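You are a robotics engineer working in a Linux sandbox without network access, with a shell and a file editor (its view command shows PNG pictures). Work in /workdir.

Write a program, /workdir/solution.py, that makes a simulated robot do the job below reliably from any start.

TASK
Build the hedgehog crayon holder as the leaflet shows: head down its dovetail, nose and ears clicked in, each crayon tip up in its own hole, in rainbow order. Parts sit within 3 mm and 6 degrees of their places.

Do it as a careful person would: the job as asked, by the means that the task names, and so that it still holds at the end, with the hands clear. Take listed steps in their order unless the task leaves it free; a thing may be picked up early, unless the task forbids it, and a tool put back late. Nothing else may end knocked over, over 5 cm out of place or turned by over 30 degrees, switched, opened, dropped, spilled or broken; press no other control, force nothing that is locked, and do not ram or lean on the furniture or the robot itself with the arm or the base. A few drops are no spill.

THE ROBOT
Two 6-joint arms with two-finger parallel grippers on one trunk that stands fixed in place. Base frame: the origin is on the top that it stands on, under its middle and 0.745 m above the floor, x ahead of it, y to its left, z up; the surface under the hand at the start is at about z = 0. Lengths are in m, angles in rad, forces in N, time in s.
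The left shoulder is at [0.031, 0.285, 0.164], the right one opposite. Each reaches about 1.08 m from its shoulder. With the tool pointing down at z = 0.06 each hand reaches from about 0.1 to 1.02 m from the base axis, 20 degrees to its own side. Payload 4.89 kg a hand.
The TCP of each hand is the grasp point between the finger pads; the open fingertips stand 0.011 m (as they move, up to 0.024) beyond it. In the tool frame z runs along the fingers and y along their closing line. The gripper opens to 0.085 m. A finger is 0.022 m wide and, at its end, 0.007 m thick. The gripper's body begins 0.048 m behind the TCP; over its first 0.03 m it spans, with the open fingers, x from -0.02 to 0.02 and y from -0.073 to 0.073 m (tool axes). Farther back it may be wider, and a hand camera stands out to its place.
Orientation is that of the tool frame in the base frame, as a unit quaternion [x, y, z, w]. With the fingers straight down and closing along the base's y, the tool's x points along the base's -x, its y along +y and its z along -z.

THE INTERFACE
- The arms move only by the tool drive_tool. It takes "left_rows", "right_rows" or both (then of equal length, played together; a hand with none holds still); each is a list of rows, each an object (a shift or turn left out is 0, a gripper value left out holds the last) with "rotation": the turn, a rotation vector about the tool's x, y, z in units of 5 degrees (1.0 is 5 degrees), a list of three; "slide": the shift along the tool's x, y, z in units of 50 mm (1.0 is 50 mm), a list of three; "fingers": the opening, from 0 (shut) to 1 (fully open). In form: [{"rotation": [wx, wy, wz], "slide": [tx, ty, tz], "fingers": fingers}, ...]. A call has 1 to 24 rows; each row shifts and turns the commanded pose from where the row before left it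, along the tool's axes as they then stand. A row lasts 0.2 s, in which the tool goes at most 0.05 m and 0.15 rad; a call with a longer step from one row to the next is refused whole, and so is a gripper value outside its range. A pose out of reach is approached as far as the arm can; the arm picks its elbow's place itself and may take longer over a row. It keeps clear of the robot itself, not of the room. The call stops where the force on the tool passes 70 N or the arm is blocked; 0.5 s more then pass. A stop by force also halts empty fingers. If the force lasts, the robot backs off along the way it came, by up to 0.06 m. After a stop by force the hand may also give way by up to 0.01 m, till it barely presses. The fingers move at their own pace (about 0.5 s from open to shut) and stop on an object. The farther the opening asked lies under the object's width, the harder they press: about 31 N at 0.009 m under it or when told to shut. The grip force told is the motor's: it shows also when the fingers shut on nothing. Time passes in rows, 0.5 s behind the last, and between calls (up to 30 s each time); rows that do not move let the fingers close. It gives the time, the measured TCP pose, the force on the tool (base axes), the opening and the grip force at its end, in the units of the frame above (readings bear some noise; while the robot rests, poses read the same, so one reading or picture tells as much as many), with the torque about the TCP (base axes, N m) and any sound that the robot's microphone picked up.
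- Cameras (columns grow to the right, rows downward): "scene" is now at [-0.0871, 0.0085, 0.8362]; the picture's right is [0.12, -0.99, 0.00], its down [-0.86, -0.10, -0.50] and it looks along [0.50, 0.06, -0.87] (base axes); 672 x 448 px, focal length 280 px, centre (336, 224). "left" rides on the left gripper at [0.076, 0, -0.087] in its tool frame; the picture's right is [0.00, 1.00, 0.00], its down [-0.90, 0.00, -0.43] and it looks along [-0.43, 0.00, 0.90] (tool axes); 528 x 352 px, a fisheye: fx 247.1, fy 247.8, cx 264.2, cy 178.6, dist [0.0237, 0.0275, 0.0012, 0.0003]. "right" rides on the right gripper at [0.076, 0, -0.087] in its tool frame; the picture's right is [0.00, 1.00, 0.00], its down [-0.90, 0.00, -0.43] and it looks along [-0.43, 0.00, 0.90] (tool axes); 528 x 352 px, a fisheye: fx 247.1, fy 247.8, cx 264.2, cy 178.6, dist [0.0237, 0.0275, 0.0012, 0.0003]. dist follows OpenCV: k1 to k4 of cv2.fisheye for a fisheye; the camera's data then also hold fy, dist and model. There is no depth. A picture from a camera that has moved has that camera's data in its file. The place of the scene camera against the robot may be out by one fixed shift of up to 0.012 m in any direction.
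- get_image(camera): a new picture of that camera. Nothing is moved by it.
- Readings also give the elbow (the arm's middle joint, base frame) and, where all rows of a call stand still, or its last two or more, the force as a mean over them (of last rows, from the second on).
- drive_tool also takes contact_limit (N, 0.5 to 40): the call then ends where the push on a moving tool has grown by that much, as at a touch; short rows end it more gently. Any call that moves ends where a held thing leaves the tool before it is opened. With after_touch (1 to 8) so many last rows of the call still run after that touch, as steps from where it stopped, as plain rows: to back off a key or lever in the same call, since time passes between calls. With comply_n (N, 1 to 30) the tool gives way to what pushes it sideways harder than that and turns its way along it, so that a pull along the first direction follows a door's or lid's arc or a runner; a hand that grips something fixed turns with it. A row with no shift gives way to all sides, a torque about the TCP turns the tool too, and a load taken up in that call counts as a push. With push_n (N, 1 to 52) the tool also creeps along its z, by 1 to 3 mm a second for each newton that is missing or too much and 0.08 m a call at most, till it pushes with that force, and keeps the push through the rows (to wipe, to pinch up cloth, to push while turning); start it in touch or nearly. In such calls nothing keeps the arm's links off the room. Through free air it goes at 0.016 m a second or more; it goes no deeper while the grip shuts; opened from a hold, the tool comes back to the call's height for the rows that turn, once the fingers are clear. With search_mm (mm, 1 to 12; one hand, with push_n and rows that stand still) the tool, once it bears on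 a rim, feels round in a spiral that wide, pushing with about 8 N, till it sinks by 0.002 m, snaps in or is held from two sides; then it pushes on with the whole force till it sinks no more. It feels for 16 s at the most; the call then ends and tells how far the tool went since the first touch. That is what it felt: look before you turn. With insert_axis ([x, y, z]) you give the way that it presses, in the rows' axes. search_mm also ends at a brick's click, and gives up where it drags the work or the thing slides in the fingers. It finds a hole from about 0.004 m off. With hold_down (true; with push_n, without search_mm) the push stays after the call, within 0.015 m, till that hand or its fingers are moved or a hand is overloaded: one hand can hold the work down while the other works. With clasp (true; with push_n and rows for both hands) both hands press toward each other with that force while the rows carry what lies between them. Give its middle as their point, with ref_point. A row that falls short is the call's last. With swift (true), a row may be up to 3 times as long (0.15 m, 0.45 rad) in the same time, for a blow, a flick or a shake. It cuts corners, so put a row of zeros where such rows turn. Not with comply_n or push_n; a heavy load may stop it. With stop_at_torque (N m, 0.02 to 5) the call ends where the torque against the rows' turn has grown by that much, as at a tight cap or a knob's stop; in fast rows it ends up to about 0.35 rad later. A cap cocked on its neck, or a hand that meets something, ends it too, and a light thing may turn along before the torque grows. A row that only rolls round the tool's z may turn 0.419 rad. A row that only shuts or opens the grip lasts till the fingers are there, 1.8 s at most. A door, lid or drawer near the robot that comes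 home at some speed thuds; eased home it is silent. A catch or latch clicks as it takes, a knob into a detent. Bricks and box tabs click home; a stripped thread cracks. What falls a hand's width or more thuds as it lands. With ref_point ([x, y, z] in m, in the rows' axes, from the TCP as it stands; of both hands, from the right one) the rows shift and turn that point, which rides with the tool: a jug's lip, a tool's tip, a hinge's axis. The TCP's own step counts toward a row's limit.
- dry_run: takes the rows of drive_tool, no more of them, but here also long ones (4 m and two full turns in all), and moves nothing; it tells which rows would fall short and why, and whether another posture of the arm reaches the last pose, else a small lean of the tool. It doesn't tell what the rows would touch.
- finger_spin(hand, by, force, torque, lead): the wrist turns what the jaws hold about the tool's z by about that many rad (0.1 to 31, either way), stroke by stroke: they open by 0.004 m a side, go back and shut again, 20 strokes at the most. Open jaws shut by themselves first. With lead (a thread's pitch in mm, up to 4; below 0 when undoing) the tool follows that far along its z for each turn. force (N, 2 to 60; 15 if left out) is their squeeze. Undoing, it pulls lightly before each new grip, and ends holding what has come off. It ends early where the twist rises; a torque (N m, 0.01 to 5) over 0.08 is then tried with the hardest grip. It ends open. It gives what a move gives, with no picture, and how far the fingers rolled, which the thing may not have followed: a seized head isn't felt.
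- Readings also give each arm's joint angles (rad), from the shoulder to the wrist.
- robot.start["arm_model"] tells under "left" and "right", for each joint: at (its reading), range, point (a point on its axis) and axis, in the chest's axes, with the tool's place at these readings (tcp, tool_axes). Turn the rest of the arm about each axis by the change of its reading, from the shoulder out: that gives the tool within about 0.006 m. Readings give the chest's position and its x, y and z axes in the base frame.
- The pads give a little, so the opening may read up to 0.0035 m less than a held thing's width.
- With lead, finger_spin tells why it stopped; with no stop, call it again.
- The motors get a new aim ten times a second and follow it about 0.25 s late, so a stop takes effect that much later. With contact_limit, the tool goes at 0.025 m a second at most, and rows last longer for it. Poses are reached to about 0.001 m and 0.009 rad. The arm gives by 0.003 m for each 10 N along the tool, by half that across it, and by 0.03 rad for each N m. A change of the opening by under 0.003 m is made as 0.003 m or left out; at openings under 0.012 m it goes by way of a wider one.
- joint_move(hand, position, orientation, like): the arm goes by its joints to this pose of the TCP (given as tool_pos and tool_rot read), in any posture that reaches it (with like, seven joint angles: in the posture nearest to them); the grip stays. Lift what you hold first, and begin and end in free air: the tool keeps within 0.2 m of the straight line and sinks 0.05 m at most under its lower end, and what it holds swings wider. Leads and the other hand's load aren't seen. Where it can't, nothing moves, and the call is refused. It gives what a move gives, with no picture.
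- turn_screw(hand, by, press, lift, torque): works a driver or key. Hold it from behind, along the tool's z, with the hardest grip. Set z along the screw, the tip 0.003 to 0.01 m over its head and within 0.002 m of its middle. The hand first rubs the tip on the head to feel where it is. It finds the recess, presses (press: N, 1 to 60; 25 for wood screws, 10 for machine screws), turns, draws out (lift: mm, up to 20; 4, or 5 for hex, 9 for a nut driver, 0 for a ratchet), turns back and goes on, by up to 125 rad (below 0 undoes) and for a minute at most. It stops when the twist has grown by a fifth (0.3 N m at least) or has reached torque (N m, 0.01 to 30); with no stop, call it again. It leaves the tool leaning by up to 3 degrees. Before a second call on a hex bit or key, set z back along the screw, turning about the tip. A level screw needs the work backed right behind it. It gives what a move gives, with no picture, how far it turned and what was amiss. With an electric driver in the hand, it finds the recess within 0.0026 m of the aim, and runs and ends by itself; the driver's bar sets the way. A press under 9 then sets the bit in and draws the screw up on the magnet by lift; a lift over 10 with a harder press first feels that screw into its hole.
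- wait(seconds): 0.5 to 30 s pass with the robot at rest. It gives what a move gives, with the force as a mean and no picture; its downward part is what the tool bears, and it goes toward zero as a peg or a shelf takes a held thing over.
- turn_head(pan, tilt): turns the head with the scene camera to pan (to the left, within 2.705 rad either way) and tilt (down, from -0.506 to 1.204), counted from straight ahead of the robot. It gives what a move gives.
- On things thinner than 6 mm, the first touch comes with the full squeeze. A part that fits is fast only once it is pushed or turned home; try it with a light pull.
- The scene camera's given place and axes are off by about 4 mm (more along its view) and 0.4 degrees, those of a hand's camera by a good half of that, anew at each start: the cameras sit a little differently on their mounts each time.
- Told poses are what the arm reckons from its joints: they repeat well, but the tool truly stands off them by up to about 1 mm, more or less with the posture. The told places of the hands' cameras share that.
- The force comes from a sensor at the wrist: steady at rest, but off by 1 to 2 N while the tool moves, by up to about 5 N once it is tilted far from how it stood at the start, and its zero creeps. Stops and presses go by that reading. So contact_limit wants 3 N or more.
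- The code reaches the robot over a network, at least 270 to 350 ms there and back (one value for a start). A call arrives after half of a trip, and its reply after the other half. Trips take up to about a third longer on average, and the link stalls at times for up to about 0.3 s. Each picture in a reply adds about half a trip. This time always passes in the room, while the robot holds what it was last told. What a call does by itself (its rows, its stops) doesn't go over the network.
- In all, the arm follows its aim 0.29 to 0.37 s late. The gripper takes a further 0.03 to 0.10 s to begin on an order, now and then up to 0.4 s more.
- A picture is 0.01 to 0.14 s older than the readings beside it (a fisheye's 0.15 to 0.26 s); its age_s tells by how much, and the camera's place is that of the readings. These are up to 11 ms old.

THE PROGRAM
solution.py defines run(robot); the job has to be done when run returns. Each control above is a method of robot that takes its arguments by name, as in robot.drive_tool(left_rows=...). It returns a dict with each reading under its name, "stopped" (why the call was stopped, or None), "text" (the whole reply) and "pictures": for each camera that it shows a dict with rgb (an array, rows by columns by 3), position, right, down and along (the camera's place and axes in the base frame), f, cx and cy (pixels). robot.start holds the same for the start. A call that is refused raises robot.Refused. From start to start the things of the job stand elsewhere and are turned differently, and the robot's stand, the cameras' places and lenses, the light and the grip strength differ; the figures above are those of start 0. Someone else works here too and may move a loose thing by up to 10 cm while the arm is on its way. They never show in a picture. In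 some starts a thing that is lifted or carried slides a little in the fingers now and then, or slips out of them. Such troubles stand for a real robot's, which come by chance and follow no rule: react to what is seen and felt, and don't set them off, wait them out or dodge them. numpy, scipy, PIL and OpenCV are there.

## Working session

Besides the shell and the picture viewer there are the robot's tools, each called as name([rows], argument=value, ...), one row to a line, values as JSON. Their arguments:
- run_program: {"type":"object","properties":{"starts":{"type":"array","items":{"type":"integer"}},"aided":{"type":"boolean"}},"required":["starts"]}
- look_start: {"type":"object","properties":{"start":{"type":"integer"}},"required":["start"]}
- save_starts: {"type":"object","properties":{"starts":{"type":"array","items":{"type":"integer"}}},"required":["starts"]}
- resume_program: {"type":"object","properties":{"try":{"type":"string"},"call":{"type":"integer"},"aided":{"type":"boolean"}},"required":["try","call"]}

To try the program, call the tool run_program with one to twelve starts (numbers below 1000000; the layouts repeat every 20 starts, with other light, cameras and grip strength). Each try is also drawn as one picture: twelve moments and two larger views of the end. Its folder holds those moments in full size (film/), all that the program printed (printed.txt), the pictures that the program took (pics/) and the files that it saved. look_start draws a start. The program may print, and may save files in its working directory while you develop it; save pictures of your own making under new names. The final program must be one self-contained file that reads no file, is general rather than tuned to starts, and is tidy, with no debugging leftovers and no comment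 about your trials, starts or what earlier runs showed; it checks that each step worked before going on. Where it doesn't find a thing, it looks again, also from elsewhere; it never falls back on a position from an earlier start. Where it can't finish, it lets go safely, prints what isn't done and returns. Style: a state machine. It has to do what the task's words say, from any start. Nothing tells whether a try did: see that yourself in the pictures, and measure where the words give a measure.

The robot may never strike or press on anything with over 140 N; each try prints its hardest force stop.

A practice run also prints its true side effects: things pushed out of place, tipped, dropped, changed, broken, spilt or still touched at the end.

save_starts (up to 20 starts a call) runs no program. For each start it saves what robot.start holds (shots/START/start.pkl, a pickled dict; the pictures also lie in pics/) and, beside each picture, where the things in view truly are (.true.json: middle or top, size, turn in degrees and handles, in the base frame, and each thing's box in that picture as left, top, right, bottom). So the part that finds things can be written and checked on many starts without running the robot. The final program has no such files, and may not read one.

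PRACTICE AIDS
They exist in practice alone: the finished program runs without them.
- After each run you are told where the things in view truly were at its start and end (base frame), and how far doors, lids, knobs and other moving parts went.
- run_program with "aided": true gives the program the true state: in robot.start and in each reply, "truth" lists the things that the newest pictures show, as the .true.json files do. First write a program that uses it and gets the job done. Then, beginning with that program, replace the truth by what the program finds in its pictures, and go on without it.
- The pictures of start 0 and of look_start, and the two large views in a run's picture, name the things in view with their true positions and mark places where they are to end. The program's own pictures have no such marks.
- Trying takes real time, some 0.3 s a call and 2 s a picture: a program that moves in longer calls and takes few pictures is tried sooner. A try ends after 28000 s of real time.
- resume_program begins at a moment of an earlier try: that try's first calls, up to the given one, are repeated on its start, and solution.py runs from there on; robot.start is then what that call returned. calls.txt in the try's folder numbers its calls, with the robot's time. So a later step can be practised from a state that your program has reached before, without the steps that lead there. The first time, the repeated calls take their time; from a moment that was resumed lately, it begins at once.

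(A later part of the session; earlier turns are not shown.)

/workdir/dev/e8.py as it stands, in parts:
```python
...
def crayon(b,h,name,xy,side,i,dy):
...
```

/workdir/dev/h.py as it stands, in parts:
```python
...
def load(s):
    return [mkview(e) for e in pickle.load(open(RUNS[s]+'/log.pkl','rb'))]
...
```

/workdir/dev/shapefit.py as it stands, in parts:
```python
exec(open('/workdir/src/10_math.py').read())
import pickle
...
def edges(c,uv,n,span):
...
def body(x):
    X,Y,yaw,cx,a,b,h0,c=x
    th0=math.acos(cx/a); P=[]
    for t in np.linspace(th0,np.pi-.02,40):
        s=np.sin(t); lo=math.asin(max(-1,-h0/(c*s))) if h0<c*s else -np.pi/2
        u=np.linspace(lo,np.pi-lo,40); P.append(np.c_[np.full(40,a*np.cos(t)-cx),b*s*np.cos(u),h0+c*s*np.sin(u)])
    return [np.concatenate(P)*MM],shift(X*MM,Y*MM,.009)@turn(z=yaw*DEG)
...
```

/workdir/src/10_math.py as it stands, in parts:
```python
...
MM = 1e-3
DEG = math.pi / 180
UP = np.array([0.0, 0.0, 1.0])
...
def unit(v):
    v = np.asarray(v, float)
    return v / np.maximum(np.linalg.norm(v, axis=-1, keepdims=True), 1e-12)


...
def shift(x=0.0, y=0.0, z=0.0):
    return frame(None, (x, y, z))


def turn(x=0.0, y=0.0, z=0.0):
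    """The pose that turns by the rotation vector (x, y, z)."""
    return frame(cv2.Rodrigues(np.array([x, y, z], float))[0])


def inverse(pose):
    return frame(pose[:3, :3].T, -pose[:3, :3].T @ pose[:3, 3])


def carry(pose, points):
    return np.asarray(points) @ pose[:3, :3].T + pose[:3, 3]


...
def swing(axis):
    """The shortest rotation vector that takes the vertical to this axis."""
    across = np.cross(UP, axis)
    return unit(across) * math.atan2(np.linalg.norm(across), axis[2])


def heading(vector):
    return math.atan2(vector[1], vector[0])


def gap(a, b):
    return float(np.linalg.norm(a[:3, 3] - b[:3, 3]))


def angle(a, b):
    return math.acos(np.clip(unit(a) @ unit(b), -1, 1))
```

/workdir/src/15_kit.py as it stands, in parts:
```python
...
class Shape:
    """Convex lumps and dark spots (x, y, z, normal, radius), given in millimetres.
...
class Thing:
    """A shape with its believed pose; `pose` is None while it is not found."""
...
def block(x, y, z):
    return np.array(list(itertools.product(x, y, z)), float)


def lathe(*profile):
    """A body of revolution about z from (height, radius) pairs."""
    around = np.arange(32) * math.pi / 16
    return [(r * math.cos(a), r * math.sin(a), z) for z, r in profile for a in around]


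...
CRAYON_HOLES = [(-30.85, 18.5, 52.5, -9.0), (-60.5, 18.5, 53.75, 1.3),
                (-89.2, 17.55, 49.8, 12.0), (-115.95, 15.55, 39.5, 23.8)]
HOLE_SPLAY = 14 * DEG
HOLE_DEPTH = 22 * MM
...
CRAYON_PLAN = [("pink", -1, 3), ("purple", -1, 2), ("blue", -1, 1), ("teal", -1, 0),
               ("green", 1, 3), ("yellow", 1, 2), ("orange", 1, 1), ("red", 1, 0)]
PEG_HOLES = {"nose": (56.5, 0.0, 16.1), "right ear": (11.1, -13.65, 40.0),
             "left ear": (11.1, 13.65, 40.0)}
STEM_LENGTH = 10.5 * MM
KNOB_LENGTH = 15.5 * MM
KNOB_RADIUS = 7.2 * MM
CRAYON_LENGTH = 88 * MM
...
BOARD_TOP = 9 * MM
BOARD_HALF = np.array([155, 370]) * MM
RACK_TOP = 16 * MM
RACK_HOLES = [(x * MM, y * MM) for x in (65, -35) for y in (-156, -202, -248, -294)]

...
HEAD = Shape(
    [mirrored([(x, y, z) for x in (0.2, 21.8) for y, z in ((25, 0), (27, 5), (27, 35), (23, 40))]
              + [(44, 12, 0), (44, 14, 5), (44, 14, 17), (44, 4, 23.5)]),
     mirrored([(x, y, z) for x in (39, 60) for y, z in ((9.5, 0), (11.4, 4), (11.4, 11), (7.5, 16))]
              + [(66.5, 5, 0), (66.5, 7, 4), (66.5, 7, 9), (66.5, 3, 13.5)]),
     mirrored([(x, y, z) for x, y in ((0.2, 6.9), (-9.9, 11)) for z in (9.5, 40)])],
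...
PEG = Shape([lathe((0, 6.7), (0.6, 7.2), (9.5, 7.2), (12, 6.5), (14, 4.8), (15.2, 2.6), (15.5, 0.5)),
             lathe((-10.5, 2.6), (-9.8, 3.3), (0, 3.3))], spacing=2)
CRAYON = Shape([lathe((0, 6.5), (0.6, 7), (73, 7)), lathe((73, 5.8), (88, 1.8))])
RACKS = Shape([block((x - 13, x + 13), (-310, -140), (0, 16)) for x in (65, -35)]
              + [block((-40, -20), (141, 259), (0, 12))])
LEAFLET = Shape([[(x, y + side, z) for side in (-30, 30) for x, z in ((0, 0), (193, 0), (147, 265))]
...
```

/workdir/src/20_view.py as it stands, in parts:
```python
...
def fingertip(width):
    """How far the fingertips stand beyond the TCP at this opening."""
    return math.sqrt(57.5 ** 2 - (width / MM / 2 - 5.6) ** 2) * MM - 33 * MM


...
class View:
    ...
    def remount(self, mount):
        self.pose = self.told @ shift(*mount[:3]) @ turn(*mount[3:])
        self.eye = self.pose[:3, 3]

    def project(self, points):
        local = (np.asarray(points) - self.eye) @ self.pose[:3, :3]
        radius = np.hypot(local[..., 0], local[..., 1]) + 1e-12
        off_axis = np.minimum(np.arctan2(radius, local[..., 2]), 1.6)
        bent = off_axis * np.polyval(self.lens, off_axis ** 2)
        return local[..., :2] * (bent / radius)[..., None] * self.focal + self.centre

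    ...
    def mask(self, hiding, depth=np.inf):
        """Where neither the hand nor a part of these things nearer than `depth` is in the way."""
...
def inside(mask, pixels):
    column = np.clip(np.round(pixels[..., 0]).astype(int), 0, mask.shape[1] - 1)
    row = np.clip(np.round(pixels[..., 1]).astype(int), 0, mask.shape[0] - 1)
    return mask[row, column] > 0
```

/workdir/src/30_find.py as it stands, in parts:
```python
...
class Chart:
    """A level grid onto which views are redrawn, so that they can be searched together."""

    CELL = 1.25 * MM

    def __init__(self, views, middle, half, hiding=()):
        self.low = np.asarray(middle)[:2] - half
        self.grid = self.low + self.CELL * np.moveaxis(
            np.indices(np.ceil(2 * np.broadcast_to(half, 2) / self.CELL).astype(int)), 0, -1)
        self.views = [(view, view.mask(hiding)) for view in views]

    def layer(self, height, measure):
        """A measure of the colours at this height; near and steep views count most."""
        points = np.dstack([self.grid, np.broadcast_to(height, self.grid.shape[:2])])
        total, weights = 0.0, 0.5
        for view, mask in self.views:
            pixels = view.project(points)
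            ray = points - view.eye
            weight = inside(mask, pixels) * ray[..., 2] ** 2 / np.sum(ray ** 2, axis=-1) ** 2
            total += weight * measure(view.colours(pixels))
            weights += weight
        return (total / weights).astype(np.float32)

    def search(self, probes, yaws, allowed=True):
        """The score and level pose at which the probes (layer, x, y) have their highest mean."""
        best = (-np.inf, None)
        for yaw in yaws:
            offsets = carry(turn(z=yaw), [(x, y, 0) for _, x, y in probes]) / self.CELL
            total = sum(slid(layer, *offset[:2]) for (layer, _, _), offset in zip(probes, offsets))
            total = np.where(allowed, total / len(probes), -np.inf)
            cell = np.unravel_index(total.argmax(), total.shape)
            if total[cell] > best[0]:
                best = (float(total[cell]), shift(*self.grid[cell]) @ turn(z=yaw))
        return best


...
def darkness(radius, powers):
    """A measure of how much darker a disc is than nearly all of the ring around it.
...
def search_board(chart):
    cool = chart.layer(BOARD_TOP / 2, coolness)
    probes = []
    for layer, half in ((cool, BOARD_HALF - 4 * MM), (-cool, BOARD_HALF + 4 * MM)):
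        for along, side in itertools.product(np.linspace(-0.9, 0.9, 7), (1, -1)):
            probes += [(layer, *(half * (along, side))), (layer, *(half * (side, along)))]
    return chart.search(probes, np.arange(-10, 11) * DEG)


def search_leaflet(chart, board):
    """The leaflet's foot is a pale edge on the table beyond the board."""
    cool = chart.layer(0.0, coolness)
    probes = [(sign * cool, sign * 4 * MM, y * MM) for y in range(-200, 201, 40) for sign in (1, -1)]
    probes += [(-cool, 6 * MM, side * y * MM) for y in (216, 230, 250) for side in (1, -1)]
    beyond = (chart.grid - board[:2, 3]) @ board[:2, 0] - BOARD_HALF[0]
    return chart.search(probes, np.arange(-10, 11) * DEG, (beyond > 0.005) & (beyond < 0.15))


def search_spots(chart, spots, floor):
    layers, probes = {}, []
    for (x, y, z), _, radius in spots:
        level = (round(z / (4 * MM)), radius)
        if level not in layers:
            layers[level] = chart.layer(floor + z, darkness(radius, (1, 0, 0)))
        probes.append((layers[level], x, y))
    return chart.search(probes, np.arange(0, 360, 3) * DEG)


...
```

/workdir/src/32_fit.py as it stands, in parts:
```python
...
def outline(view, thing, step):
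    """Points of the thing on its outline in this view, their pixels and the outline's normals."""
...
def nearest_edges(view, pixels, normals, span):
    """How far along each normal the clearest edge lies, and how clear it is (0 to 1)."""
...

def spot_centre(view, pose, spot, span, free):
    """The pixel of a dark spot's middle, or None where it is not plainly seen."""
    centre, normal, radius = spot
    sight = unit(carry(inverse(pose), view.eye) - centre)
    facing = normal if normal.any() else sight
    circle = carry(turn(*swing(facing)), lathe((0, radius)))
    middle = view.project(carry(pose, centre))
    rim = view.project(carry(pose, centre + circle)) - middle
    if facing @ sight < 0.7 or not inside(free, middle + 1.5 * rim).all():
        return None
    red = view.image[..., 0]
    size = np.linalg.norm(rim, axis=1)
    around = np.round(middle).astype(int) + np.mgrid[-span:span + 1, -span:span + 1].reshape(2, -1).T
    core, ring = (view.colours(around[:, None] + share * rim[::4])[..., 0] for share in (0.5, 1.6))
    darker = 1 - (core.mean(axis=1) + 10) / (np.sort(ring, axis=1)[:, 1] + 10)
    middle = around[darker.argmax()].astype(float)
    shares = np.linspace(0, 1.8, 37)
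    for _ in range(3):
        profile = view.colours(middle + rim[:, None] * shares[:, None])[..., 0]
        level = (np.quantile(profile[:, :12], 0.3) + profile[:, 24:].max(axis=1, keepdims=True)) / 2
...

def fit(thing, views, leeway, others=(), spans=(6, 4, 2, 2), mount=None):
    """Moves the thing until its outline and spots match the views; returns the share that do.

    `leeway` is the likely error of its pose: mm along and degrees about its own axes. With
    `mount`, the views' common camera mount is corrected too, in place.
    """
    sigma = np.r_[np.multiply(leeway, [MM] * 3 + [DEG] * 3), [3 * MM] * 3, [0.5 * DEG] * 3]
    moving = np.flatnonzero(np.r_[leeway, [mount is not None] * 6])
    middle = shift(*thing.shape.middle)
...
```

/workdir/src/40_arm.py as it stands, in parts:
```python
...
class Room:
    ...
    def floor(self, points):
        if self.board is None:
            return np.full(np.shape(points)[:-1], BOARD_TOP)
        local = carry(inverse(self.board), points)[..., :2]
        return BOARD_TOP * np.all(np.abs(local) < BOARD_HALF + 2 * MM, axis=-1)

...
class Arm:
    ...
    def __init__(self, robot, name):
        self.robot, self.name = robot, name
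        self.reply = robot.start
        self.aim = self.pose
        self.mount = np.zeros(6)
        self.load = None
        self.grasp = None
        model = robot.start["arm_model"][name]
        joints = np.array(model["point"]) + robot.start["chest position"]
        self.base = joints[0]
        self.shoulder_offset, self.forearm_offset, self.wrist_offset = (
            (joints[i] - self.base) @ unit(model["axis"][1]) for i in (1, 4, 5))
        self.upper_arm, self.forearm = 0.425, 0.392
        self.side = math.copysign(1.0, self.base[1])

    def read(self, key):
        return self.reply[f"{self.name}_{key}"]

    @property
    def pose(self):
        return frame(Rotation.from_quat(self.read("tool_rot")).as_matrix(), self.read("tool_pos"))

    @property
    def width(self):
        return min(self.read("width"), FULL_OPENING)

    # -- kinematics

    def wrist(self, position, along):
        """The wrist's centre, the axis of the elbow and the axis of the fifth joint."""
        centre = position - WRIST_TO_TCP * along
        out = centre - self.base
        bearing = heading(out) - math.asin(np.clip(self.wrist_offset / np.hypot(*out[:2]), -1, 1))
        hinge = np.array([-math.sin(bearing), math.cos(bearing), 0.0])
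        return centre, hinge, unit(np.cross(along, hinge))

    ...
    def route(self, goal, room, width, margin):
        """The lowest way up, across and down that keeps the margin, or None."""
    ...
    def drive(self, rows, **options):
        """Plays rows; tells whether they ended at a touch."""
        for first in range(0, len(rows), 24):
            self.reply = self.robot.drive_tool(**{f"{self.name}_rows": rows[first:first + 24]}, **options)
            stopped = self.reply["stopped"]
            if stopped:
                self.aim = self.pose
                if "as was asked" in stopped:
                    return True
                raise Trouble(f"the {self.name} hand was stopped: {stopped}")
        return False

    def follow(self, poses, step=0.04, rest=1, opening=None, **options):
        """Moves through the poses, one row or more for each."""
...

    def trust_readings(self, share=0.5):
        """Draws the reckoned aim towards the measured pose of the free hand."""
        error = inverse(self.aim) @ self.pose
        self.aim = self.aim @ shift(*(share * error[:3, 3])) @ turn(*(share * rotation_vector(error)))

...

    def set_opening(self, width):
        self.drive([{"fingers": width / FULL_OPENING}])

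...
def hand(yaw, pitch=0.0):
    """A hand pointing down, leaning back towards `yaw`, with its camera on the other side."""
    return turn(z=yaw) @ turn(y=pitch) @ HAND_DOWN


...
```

```bash
cd /workdir && python - <<'EOF'
s=open('src/15_kit.py').read()
s=s.replace('''RACKS = Shape([block((x - 13, x + 13), (-310, -140), (0, 16)) for x in (65, -35)]
              + [block((-40, -20), (141, 259), (0, 12))])''','''RACKS = Shape([block(x, (-308, -142), (0, 17)) for x in ((51, 78), (-50, -24))]
              + [block((-40.5, -20.5), (142.5, 258.5), (0, 12))])''')
s=s.replace("RACK_TOP = 16 * MM\n","")
s=s.replace('''PEG_HOLES = {''','''CRAYON_HUES = {"red": 0, "orange": 18, "yellow": 45, "green": 109, "teal": 182, "blue": 222,
               "purple": 265, "pink": 335}
PEG_HOLES = {''')
open('src/15_kit.py','w').write(s)

s=open('src/10_math.py').read()
s=s.replace('''def gap(a, b):''','''def pointing(axis, position):
    """The pose at this position that has its z along the axis and its y level."""
    return shift(*position) @ turn(z=heading(axis)) @ turn(y=angle(axis, UP))


def gap(a, b):''')
s=s.replace('''def heading(vector):''','''def level(yaw):
    return np.array([math.cos(yaw), math.sin(yaw), 0.0])


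def wrapped(radians):
    return (radians + math.pi) % (2 * math.pi) - math.pi


def heading(vector):''')
open('src/10_math.py','w').write(s)

s=open('src/30_find.py').read()
s=s.replace('''    CELL = 1.25 * MM

    def __init__(self, views, middle, half, hiding=()):
        self.low = np.asarray(middle)[:2] - half
        self.grid = self.low + self.CELL * np.moveaxis(
            np.indices(np.ceil(2 * np.broadcast_to(half, 2) / self.CELL).astype(int)), 0, -1)
''','''    CELL = 1.25 * MM

    def __init__(self, views, middle, half, hiding=()):
        cells = np.ceil(2 * np.broadcast_to(half, 2) / self.CELL).astype(int)
        self.grid = np.asarray(middle)[:2] - half + self.CELL * np.moveaxis(np.indices(cells), 0, -1)
''')
s=s.replace('''    def layer(self, height, measure):
        """A measure of the colours at this height; near and steep views count most."""
        points = np.dstack([self.grid, np.broadcast_to(height, self.grid.shape[:2])])
''','''    def points(self, height, stride=1):
        return np.dstack([self.grid, np.broadcast_to(height, self.grid.shape[:2])])[::stride, ::stride]

    def layer(self, height, measure, stride=1):
        """A measure of the colours at this height; near and steep views count most."""
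        points = self.points(height, stride)
''')
s=s.replace('''    def search(self, probes, yaws, allowed=True):
        """The score and level pose at which the probes (layer, x, y) have their highest mean."""
        best = (-np.inf, None)''','''    def search(self, probes, yaws, floor, least, allowed=True):
        """The pose on the floor at which the probes (layer, x, y) have their highest mean."""
        best, pose = least, None''')
s=s.replace('''            if total[cell] > best[0]:
                best = (float(total[cell]), shift(*self.grid[cell]) @ turn(z=yaw))
        return best
''','''            if total[cell] > best:
                best, pose = total[cell], shift(*self.grid[cell], floor) @ turn(z=yaw)
        return pose
''')
s=s.replace("return chart.search(probes, np.arange(-10, 11) * DEG)","return chart.search(probes, np.arange(-15, 16) * DEG, BOARD_TOP, 0.04)")
s=s.replace("return chart.search(probes, np.arange(-10, 11) * DEG, (beyond > 0.005) & (beyond < 0.15))","return chart.search(probes, np.arange(-15, 16) * DEG, 0.0, 0.04, (beyond > 0.005) & (beyond < 0.15))")
a=s.index('def search_spots')
s=s[:a]+'''def search_spots(chart, spots):
    """The pose on the board of the thing that has these dark spots."""
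    layers, probes = {}, []
    for (x, y, z), _, radius in spots:
        key = (round(z / (4 * MM)), radius)
        if key not in layers:
            layers[key] = chart.layer(BOARD_TOP + z, darkness(radius, (1, 0, 0)))
        probes.append((layers[key], x, y))
    return chart.search(probes, np.arange(0, 360, 3) * DEG, BOARD_TOP, 0.18)


def search_knobs(chart, room):
    """Places on the floor that look like a peg's knob, the likeliest first, with their contrast."""
    height = cv2.GaussianBlur(room.floor(chart.points(0.0)), (0, 0), 8) + KNOB_RADIUS
    layer = cv2.GaussianBlur(chart.layer(height, darkness(KNOB_RADIUS, (-1.5, 2.5, 0))), (0, 0), 1.5)
    peaks = (layer == cv2.dilate(layer, np.ones((9, 9), np.uint8))) & (layer > 0.16)
    return sorted(zip(chart.points(height)[peaks], layer[peaks]), key=lambda knob: -knob[1])


def colour_error(colours, name):
    """How far the hue and saturation are from those of this crayon."""
    colours = np.asarray(colours, np.float32)
    hsv = cv2.cvtColor(colours.clip(1).reshape(-1, 1, 3), cv2.COLOR_RGB2HSV).reshape(colours.shape)
    wanted = (0.5 if name == "pink" else 0.8) * np.exp(1j * DEG * CRAYON_HUES[name])
    return np.abs(hsv[..., 1] * np.exp(1j * DEG * hsv[..., 0]) - wanted)


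def colour_at(points, views):
    """The usual colour that the views show at these points."""
    samples = [np.zeros((1, 3))]
    for view in views:
        pixels = view.project(points)
        samples.append(view.colours(pixels)[inside(view.free, pixels)])
    return np.median(np.concatenate(samples), axis=0)


def search_colour(chart, name):
    """The middle and the axis of the longest rod of a crayon's colour, however it lies."""
    heights = np.arange(6, 120, 5) * MM
    cloud = np.concatenate([
        chart.points(z, 2)[chart.layer(z, lambda c: colour_error(c, name) < 0.25, 2) > 0.7] for z in heights])
    if len(cloud) < 20:
        return None
    tree = cKDTree(cloud)
    rod = cloud[tree.query_ball_point(cloud, 0.02, return_length=True).argmax()]
    for _ in range(3):
        near = cloud[tree.query_ball_point(rod, 0.06)]
        rod = near.mean(axis=0)
    return rod, np.linalg.svd(near - rod, full_matrices=False)[2][0]
'''
open('src/30_find.py','w').write(s)

s=open('src/32_fit.py').read()
a=s.index('def spot_centre'); b=s.index('    size = np.linalg.norm(rim, axis=1)')
s=s[:a]+'''def spot_rim(view, pose, spot, free):
    """A spot's pixel and its rim around that, or None if the view has no plain sight of it."""
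    centre, normal, radius = spot
    sight = unit(carry(inverse(pose), view.eye) - centre)
    facing = normal if normal.any() else sight
    middle = view.project(carry(pose, centre))
    rim = view.project(carry(pose @ shift(*centre) @ turn(*swing(facing)), lathe((0, radius)))) - middle
    return (middle, rim) if facing @ sight > 0.7 and inside(free, middle + 1.3 * rim).all() else None


def spot_centre(view, middle, rim, span):
    """The pixel at the middle of the dark spot that has this rim, or None."""
'''+s[b:]
a=s.index('def fit(thing')
s=s[:a]+'''def fit(thing, views, leeway, others, reach=4 * MM, mount=None):
    """Moves the thing until its outline and spots match the views; returns how well (0 to 1).

    `leeway` is the likely error of its pose, in mm along and degrees about its own axes, and
    `reach` how far to look for its edges. A `mount` is that of the views, and is corrected too.
    """
    sigma = np.r_[np.multiply(leeway, [MM] * 3 + [DEG] * 3), [3 * MM] * 3, [0.5 * DEG] * 3]
    moving = np.flatnonzero(np.r_[leeway, [mount is not None] * 6])
    middle = shift(*thing.shape.middle)
    start, state, values = thing.pose @ middle, np.zeros(12), np.zeros(len(moving))
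    depths = [np.linalg.norm(thing.middle - view.eye) for view in views]
    masks = [view.mask(others, depth) for view, depth in zip(views, depths)]

    def place(values):
        state[moving] = values * sigma[moving]
        thing.pose = start @ shift(*state[:3]) @ turn(*state[3:6]) @ inverse(middle)
        if mount is not None:
            mount[:] = state[6:]
            for view in views:
                view.remount(mount)

    def misfits(values, sightings):
        place(values)
        return np.concatenate(
            [weights * np.sum((view.project(carry(thing.pose, points)) - pixels) * normals, axis=1)
             for view, points, pixels, normals, weights in sightings] + [0.3 * values])

    for share in (1, 0.6, 0.3, 0):
        sightings, matched, sought = [], 0.0, 0.0
        for view, free, depth in zip(views, masks, depths):
            span = max(2, round(share * reach * view.focal[0] / depth))
            points, pixels, normals = outline(view, thing, 1.5)
            shown = inside(free, pixels)
            sought += max(shown.sum(), 0.4 * len(shown))
            if shown.any():
                points, pixels, normals = points[shown], pixels[shown], normals[shown]
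                offsets, clarity = nearest_edges(view, pixels, normals, span)
                matched += clarity @ np.exp(-0.5 * offsets ** 2)
                sightings.append((view, points, pixels + normals * offsets[:, None], normals,
                                  clarity * (0.1 if thing.shape.spots else 0.6)))
            for spot in thing.spots:
                rim = spot_rim(view, thing.pose, spot, free)
                pixel = rim and spot_centre(view, *rim, span)
                sought += 20 * bool(rim)
                if pixel is not None:
                    matched += 20
                    sightings.append((view, spot[0], pixel, np.eye(2), 1.0))
        if not sightings:
            return 0.0
        values = least_squares(misfits, values, args=(sightings,), loss="soft_l1",
                               f_scale=0.25 + share, max_nfev=6).x
        place(values)
    return matched / sought


def best_fit(shape, poses, views, leeway, others, reach=4 * MM):
    """How well the shape fits from the best of these poses on, and the pose that it ends in."""
    things = [Thing("guess", shape, pose) for pose in poses]
    scores = [fit(thing, views, leeway, others, reach) for thing in things]
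    return max(scores), things[int(np.argmax(scores))].pose
'''
open('src/32_fit.py','w').write(s)
EOF
cat > src/45_parts.py <<'EOF'


# ---------------------------------------------------------------- the parts

class Hold:
    """A way to hold a part: the tool's pose in its frame, and the widths open and shut."""

    def __init__(self, pose, opening, width):
        self.pose, self.opening, self.width = pose, opening * MM, width * MM

    def spun(self, degrees):
        return Hold(self.pose @ turn(z=degrees * DEG), self.opening / MM, self.width / MM)


def slanted(lean, across, along, opening, width=14):
    """A hold on a round part, leaning from its axis, with the fingertips' edge at this place."""
    return Hold(shift(across * MM, 0, along * MM) @ hand(0, -lean * DEG) @ shift(z=-fingertip(width * MM)),
                opening, width)


class Part(Thing):
    """A loose piece and where it belongs: at `seat` in its host, which it leaves along the seat's z.

    Each kind gives: `fitting_holds` and `moving_holds` (good only for putting it elsewhere),
    `entry` (how far above the seat it meets its host), `caught` (how far above the seat it may
    be let go), `top` (where to press it) and `slack` (its leeway in the fingers).
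    """

    spins = np.array([0, 1, -1, 2, -2, 3, -3, 4, -4, 5, -5, 6]) * 30 * DEG
    clicks = False
    bearing = 17.5 * DEG

    def __init__(self, name, shape, host, seat, spot=None):
        super().__init__(name, shape)
        self.host, self.seat, self.spot = host, seat, spot
        self.leeway = None
        self.home = False
        self.tries = 0

    @property
    def goal(self):
        return self.host.pose @ self.seat

    def resting(self, place, yaw):
        return pointing(level(yaw), place + UP * KNOB_RADIUS) @ shift(*-self.shape.middle)

    def may_be_fitted(self):
        return True


class Head(Part):
    fitting_holds = [Hold(shift(13 * MM, 0, z * MM) @ hand(math.pi), opening, 54)
                     for z in (29, 34, 38) for opening in (72, 64)]
    moving_holds = [Hold(shift(x * MM, 0, z * MM) @ hand(yaw * DEG, pitch * DEG), opening, width)
                    for x, z, opening, width in ((13, 29, 68, 54), (13, 38, 62, 54), (5, 34, 62, 54),
                                                 (21, 34, 62, 54), (55, 27, 33, 23))
                    for pitch in (0, 20, -20) for yaw in (180, 0)]
    entry, caught, top = 50 * MM, 3 * MM, (11 * MM, 0, 40 * MM)
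    slack = (2, 0.5, 2, 0, 2, 0.5)
    spins = [0.0]
    bearing = 0.0

    def resting(self, place, yaw):
        return shift(*place) @ turn(z=yaw) @ shift(-self.shape.middle[0])


class Peg(Part):
    fitting_holds = [slanted(35, -3.3, 1.7, opening) for opening in (28, 22)]
    moving_holds = [slanted(lean, depth, along, opening).spun(flip)
                    for lean, depth in ((90, 5.5), (90, 3), (70, 2), (110, 2)) for along in (6, 11, 1)
                    for opening in (28, 20) for flip in (0, 180)
                    ] + [slanted(90, 5.5, 2.5, 34, 26).spun(flip) for flip in (90, -90)]
    entry, caught, top = STEM_LENGTH, 6.5 * MM, (0, 0, KNOB_LENGTH)
    slack = (0.5, 0.5, 2, 0, 1, 0)
    clicks = True

    def may_be_fitted(self):
        """Only from lying flat is its place in the fingers known well enough."""
        return abs(self.pose[2, 2]) < 0.01


class Crayon(Part):
    fitting_holds = [slanted(0, 0, 46, 32), slanted(0, 0, 52, 24)] + [
        slanted(lean, 5.5 - 11 * math.cos(lean * DEG), 52, opening) for lean in (45, 55) for opening in (30, 22)]
    moving_holds = [slanted(90, depth, along, opening).spun(flip) for depth in (5.5, 3)
                    for along in (42, 55, 28, 68, 14) for opening in (30, 20) for flip in (0, 180)]
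    entry, caught, top = HOLE_DEPTH, 10 * MM, (0, 0, CRAYON_LENGTH)
    slack = (0.5, 0.5, 3, 0.3, 1, 0)


def kit(body):
    """The parts in the leaflet's order."""
    head = Head("head", HEAD, body, shift(0.2 * MM))
    parts = [head] + [Peg(name, PEG, head, shift(*spot[0]) @ turn(z=math.pi), spot)
                      for name, spot in zip(PEG_HOLES, head.spots)]
    for (colour, side, hole), spot in zip(CRAYON_PLAN, body.spots):
        axis = unit([-math.tan(CRAYON_HOLES[hole][3] * DEG), side * math.tan(HOLE_SPLAY), 1])
        seat = shift(*spot[0]) @ turn(*swing(axis)) @ turn(z=math.pi) @ shift(z=-HOLE_DEPTH)
        parts.append(Crayon(colour, CRAYON, body, seat, spot))
    return parts
EOF
```

```text
(no output)
```

```bash
cd /workdir && python - <<'EOF'
s=open('src/30_find.py').read()
s=s.replace('''    def __init__(self, views, middle, half, hiding=()):''','''    def __init__(self, sights, middle, half):''')
s=s.replace("        self.views = [(view, view.mask(hiding)) for view in views]\n","        self.sights = sights\n")
s=s.replace("for view, mask in self.views:","for view, mask in self.sights:").replace("total, weights = 0.0, 0.5","total, weights = 0.0, 3.0")
s=s.replace('''def colour_at(points, views):
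    """The usual colour that the views show at these points."""
    samples = [np.zeros((1, 3))]
    for view in views:
        pixels = view.project(points)
        samples.append(view.colours(pixels)[inside(view.free, pixels)])''','''def colour_at(points, sights):
    """The usual colour that is seen at these points."""
    samples = [np.zeros((1, 3))]
    for view, mask in sights:
        pixels = view.project(points)
        samples.append(view.colours(pixels)[inside(mask, pixels)])''')
open('src/30_find.py','w').write(s)
s=open('src/32_fit.py').read()
s=s.replace("def fit(thing, views, leeway, others, reach","def fit(thing, sights, leeway, reach")
s=s.replace('''    depths = [np.linalg.norm(thing.middle - view.eye) for view in views]
    masks = [view.mask(others, depth) for view, depth in zip(views, depths)]
''','')
s=s.replace("            for view in views:\n                view.remount(mount)","            for view, _ in sights:\n                view.remount(mount)")
s=s.replace('''        for view, free, depth in zip(views, masks, depths):
            span = max(2, round(share * reach * view.focal[0] / depth))''','''        for view, free in sights:
            span = max(2, round(share * reach * view.focal[0] / np.linalg.norm(thing.middle - view.eye)))''')
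s=s.replace("def best_fit(shape, poses, views, leeway, others, reach=4 * MM):","def best_fit(shape, poses, sights, leeway, reach=4 * MM):").replace("fit(thing, views, leeway, others, reach) for","fit(thing, sights, leeway, reach) for")
s=s.replace("sightings","marks")
open('src/32_fit.py','w').write(s)

s=open('src/40_arm.py').read()
s=s.replace('''        self.load = None
        self.grasp = None
''','''        self.load = None
        self.grasp = None
        self.snapped = False
''')
s=s.replace('''    # -- kinematics
''','''    @property
    def yaw(self):
        return heading(self.aim[:3, 1]) - math.pi / 2

    # -- kinematics
''')
s=s.replace('''            stopped = self.reply["stopped"]
''','''            self.snapped |= "snap" in self.reply["text"]
            if self.load:
                self.load.pose = self.pose @ self.grasp
            stopped = self.reply["stopped"]
''')
a=s.index('    def trust_readings'); b=s.index('    def set_opening')
s=s[:a]+'''    def feel(self, goal, step, force):
        """Moves towards the goal in short rows; tells whether it met that force on the way."""
        return self.follow([goal], step=step, rest=0, contact_limit=force)

    def settle(self, goal):
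        """Goes to a near goal and corrects by the readings until it stands there."""
        for _ in range(4):
            self.aim = self.pose
            if gap(self.aim, goal) < 0.15 * MM:
                break
            self.follow([goal], step=0.01)

    def travel(self, goal, room, opening=None, margin=0.02):
        """Goes to the goal through free air; tells whether there was a way."""
        self.aim = self.pose
        legs = self.route(goal, room, self.width, margin, opening)
        if legs:
            self.follow(legs[0] + legs[1] + legs[2], rest=1, opening=(len(legs[0]), opening))
        return bool(legs)

'''+s[b:]
open('src/40_arm.py','w').write(s)
EOF
sed -n '/def route/,/def feel/p' src/40_arm.py
```

```text
    def route(self, goal, room, width, margin):
        """The lowest way up, across and down that keeps the margin, or None."""
        start = self.aim
        least = [min(margin, self.spare(t, room, width) - 1.5 * MM) for t in (start, goal)]
        for height in np.arange(max(start[2, 3], goal[2, 3]), 0.45, 0.015):
            over = [shift(z=height - t[2, 3]) @ t for t in (start, goal)]
            across = self.line(*over)
            if all(self.spare(t, room, width) >= margin and self.fits(t, room) for t in across):
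                up, down = self.line(start, over[0]), self.line(over[1], goal)
                if all(self.spare(t, room, width) >= limit
                       for leg, limit in zip((up, down), least) for t in leg):
                    return [up, across, down]
        return None

    # -- motion

    def drive(self, rows, **options):
        """Plays rows; tells whether they ended at a touch."""
        for first in range(0, len(rows), 24):
            self.reply = self.robot.drive_tool(**{f"{self.name}_rows": rows[first:first + 24]}, **options)
            self.snapped |= "snap" in self.reply["text"]
            if self.load:
                self.load.pose = self.pose @ self.grasp
            stopped = self.reply["stopped"]
            if stopped:
                self.aim = self.pose
                if "as was asked" in stopped:
                    return True
                raise Trouble(f"the {self.name} hand was stopped: {stopped}")
        return False

    def follow(self, poses, step=0.04, rest=1, opening=None, **options):
        """Moves through the poses, one row or more for each."""
        rows = []
        for pose in poses:
            change = inverse(self.aim) @ pose
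            twist = rotation_vector(change)
            count = math.ceil(max(gap(self.aim, pose) / step, np.linalg.norm(twist) / 0.14, 1e-6))
            for i in range(count):
                slide = turn(*(-twist * i / count))[:3, :3] @ change[:3, 3] / count
                rows.append({"rotation": (twist / count / (5 * DEG)).tolist(),
                             "slide": (slide / (50 * MM)).tolist()})
            self.aim = pose
        if opening is not None:
            rows[0]["fingers"] = opening / FULL_OPENING
        if self.drive(rows + [{}] * rest, **options):
            return True
        if gap(self.aim, self.pose) > 6 * MM:
            self.aim = self.pose
            raise Trouble(f"the {self.name} hand fell short of its aim")
        return False

    def feel(self, goal, step, force):
```

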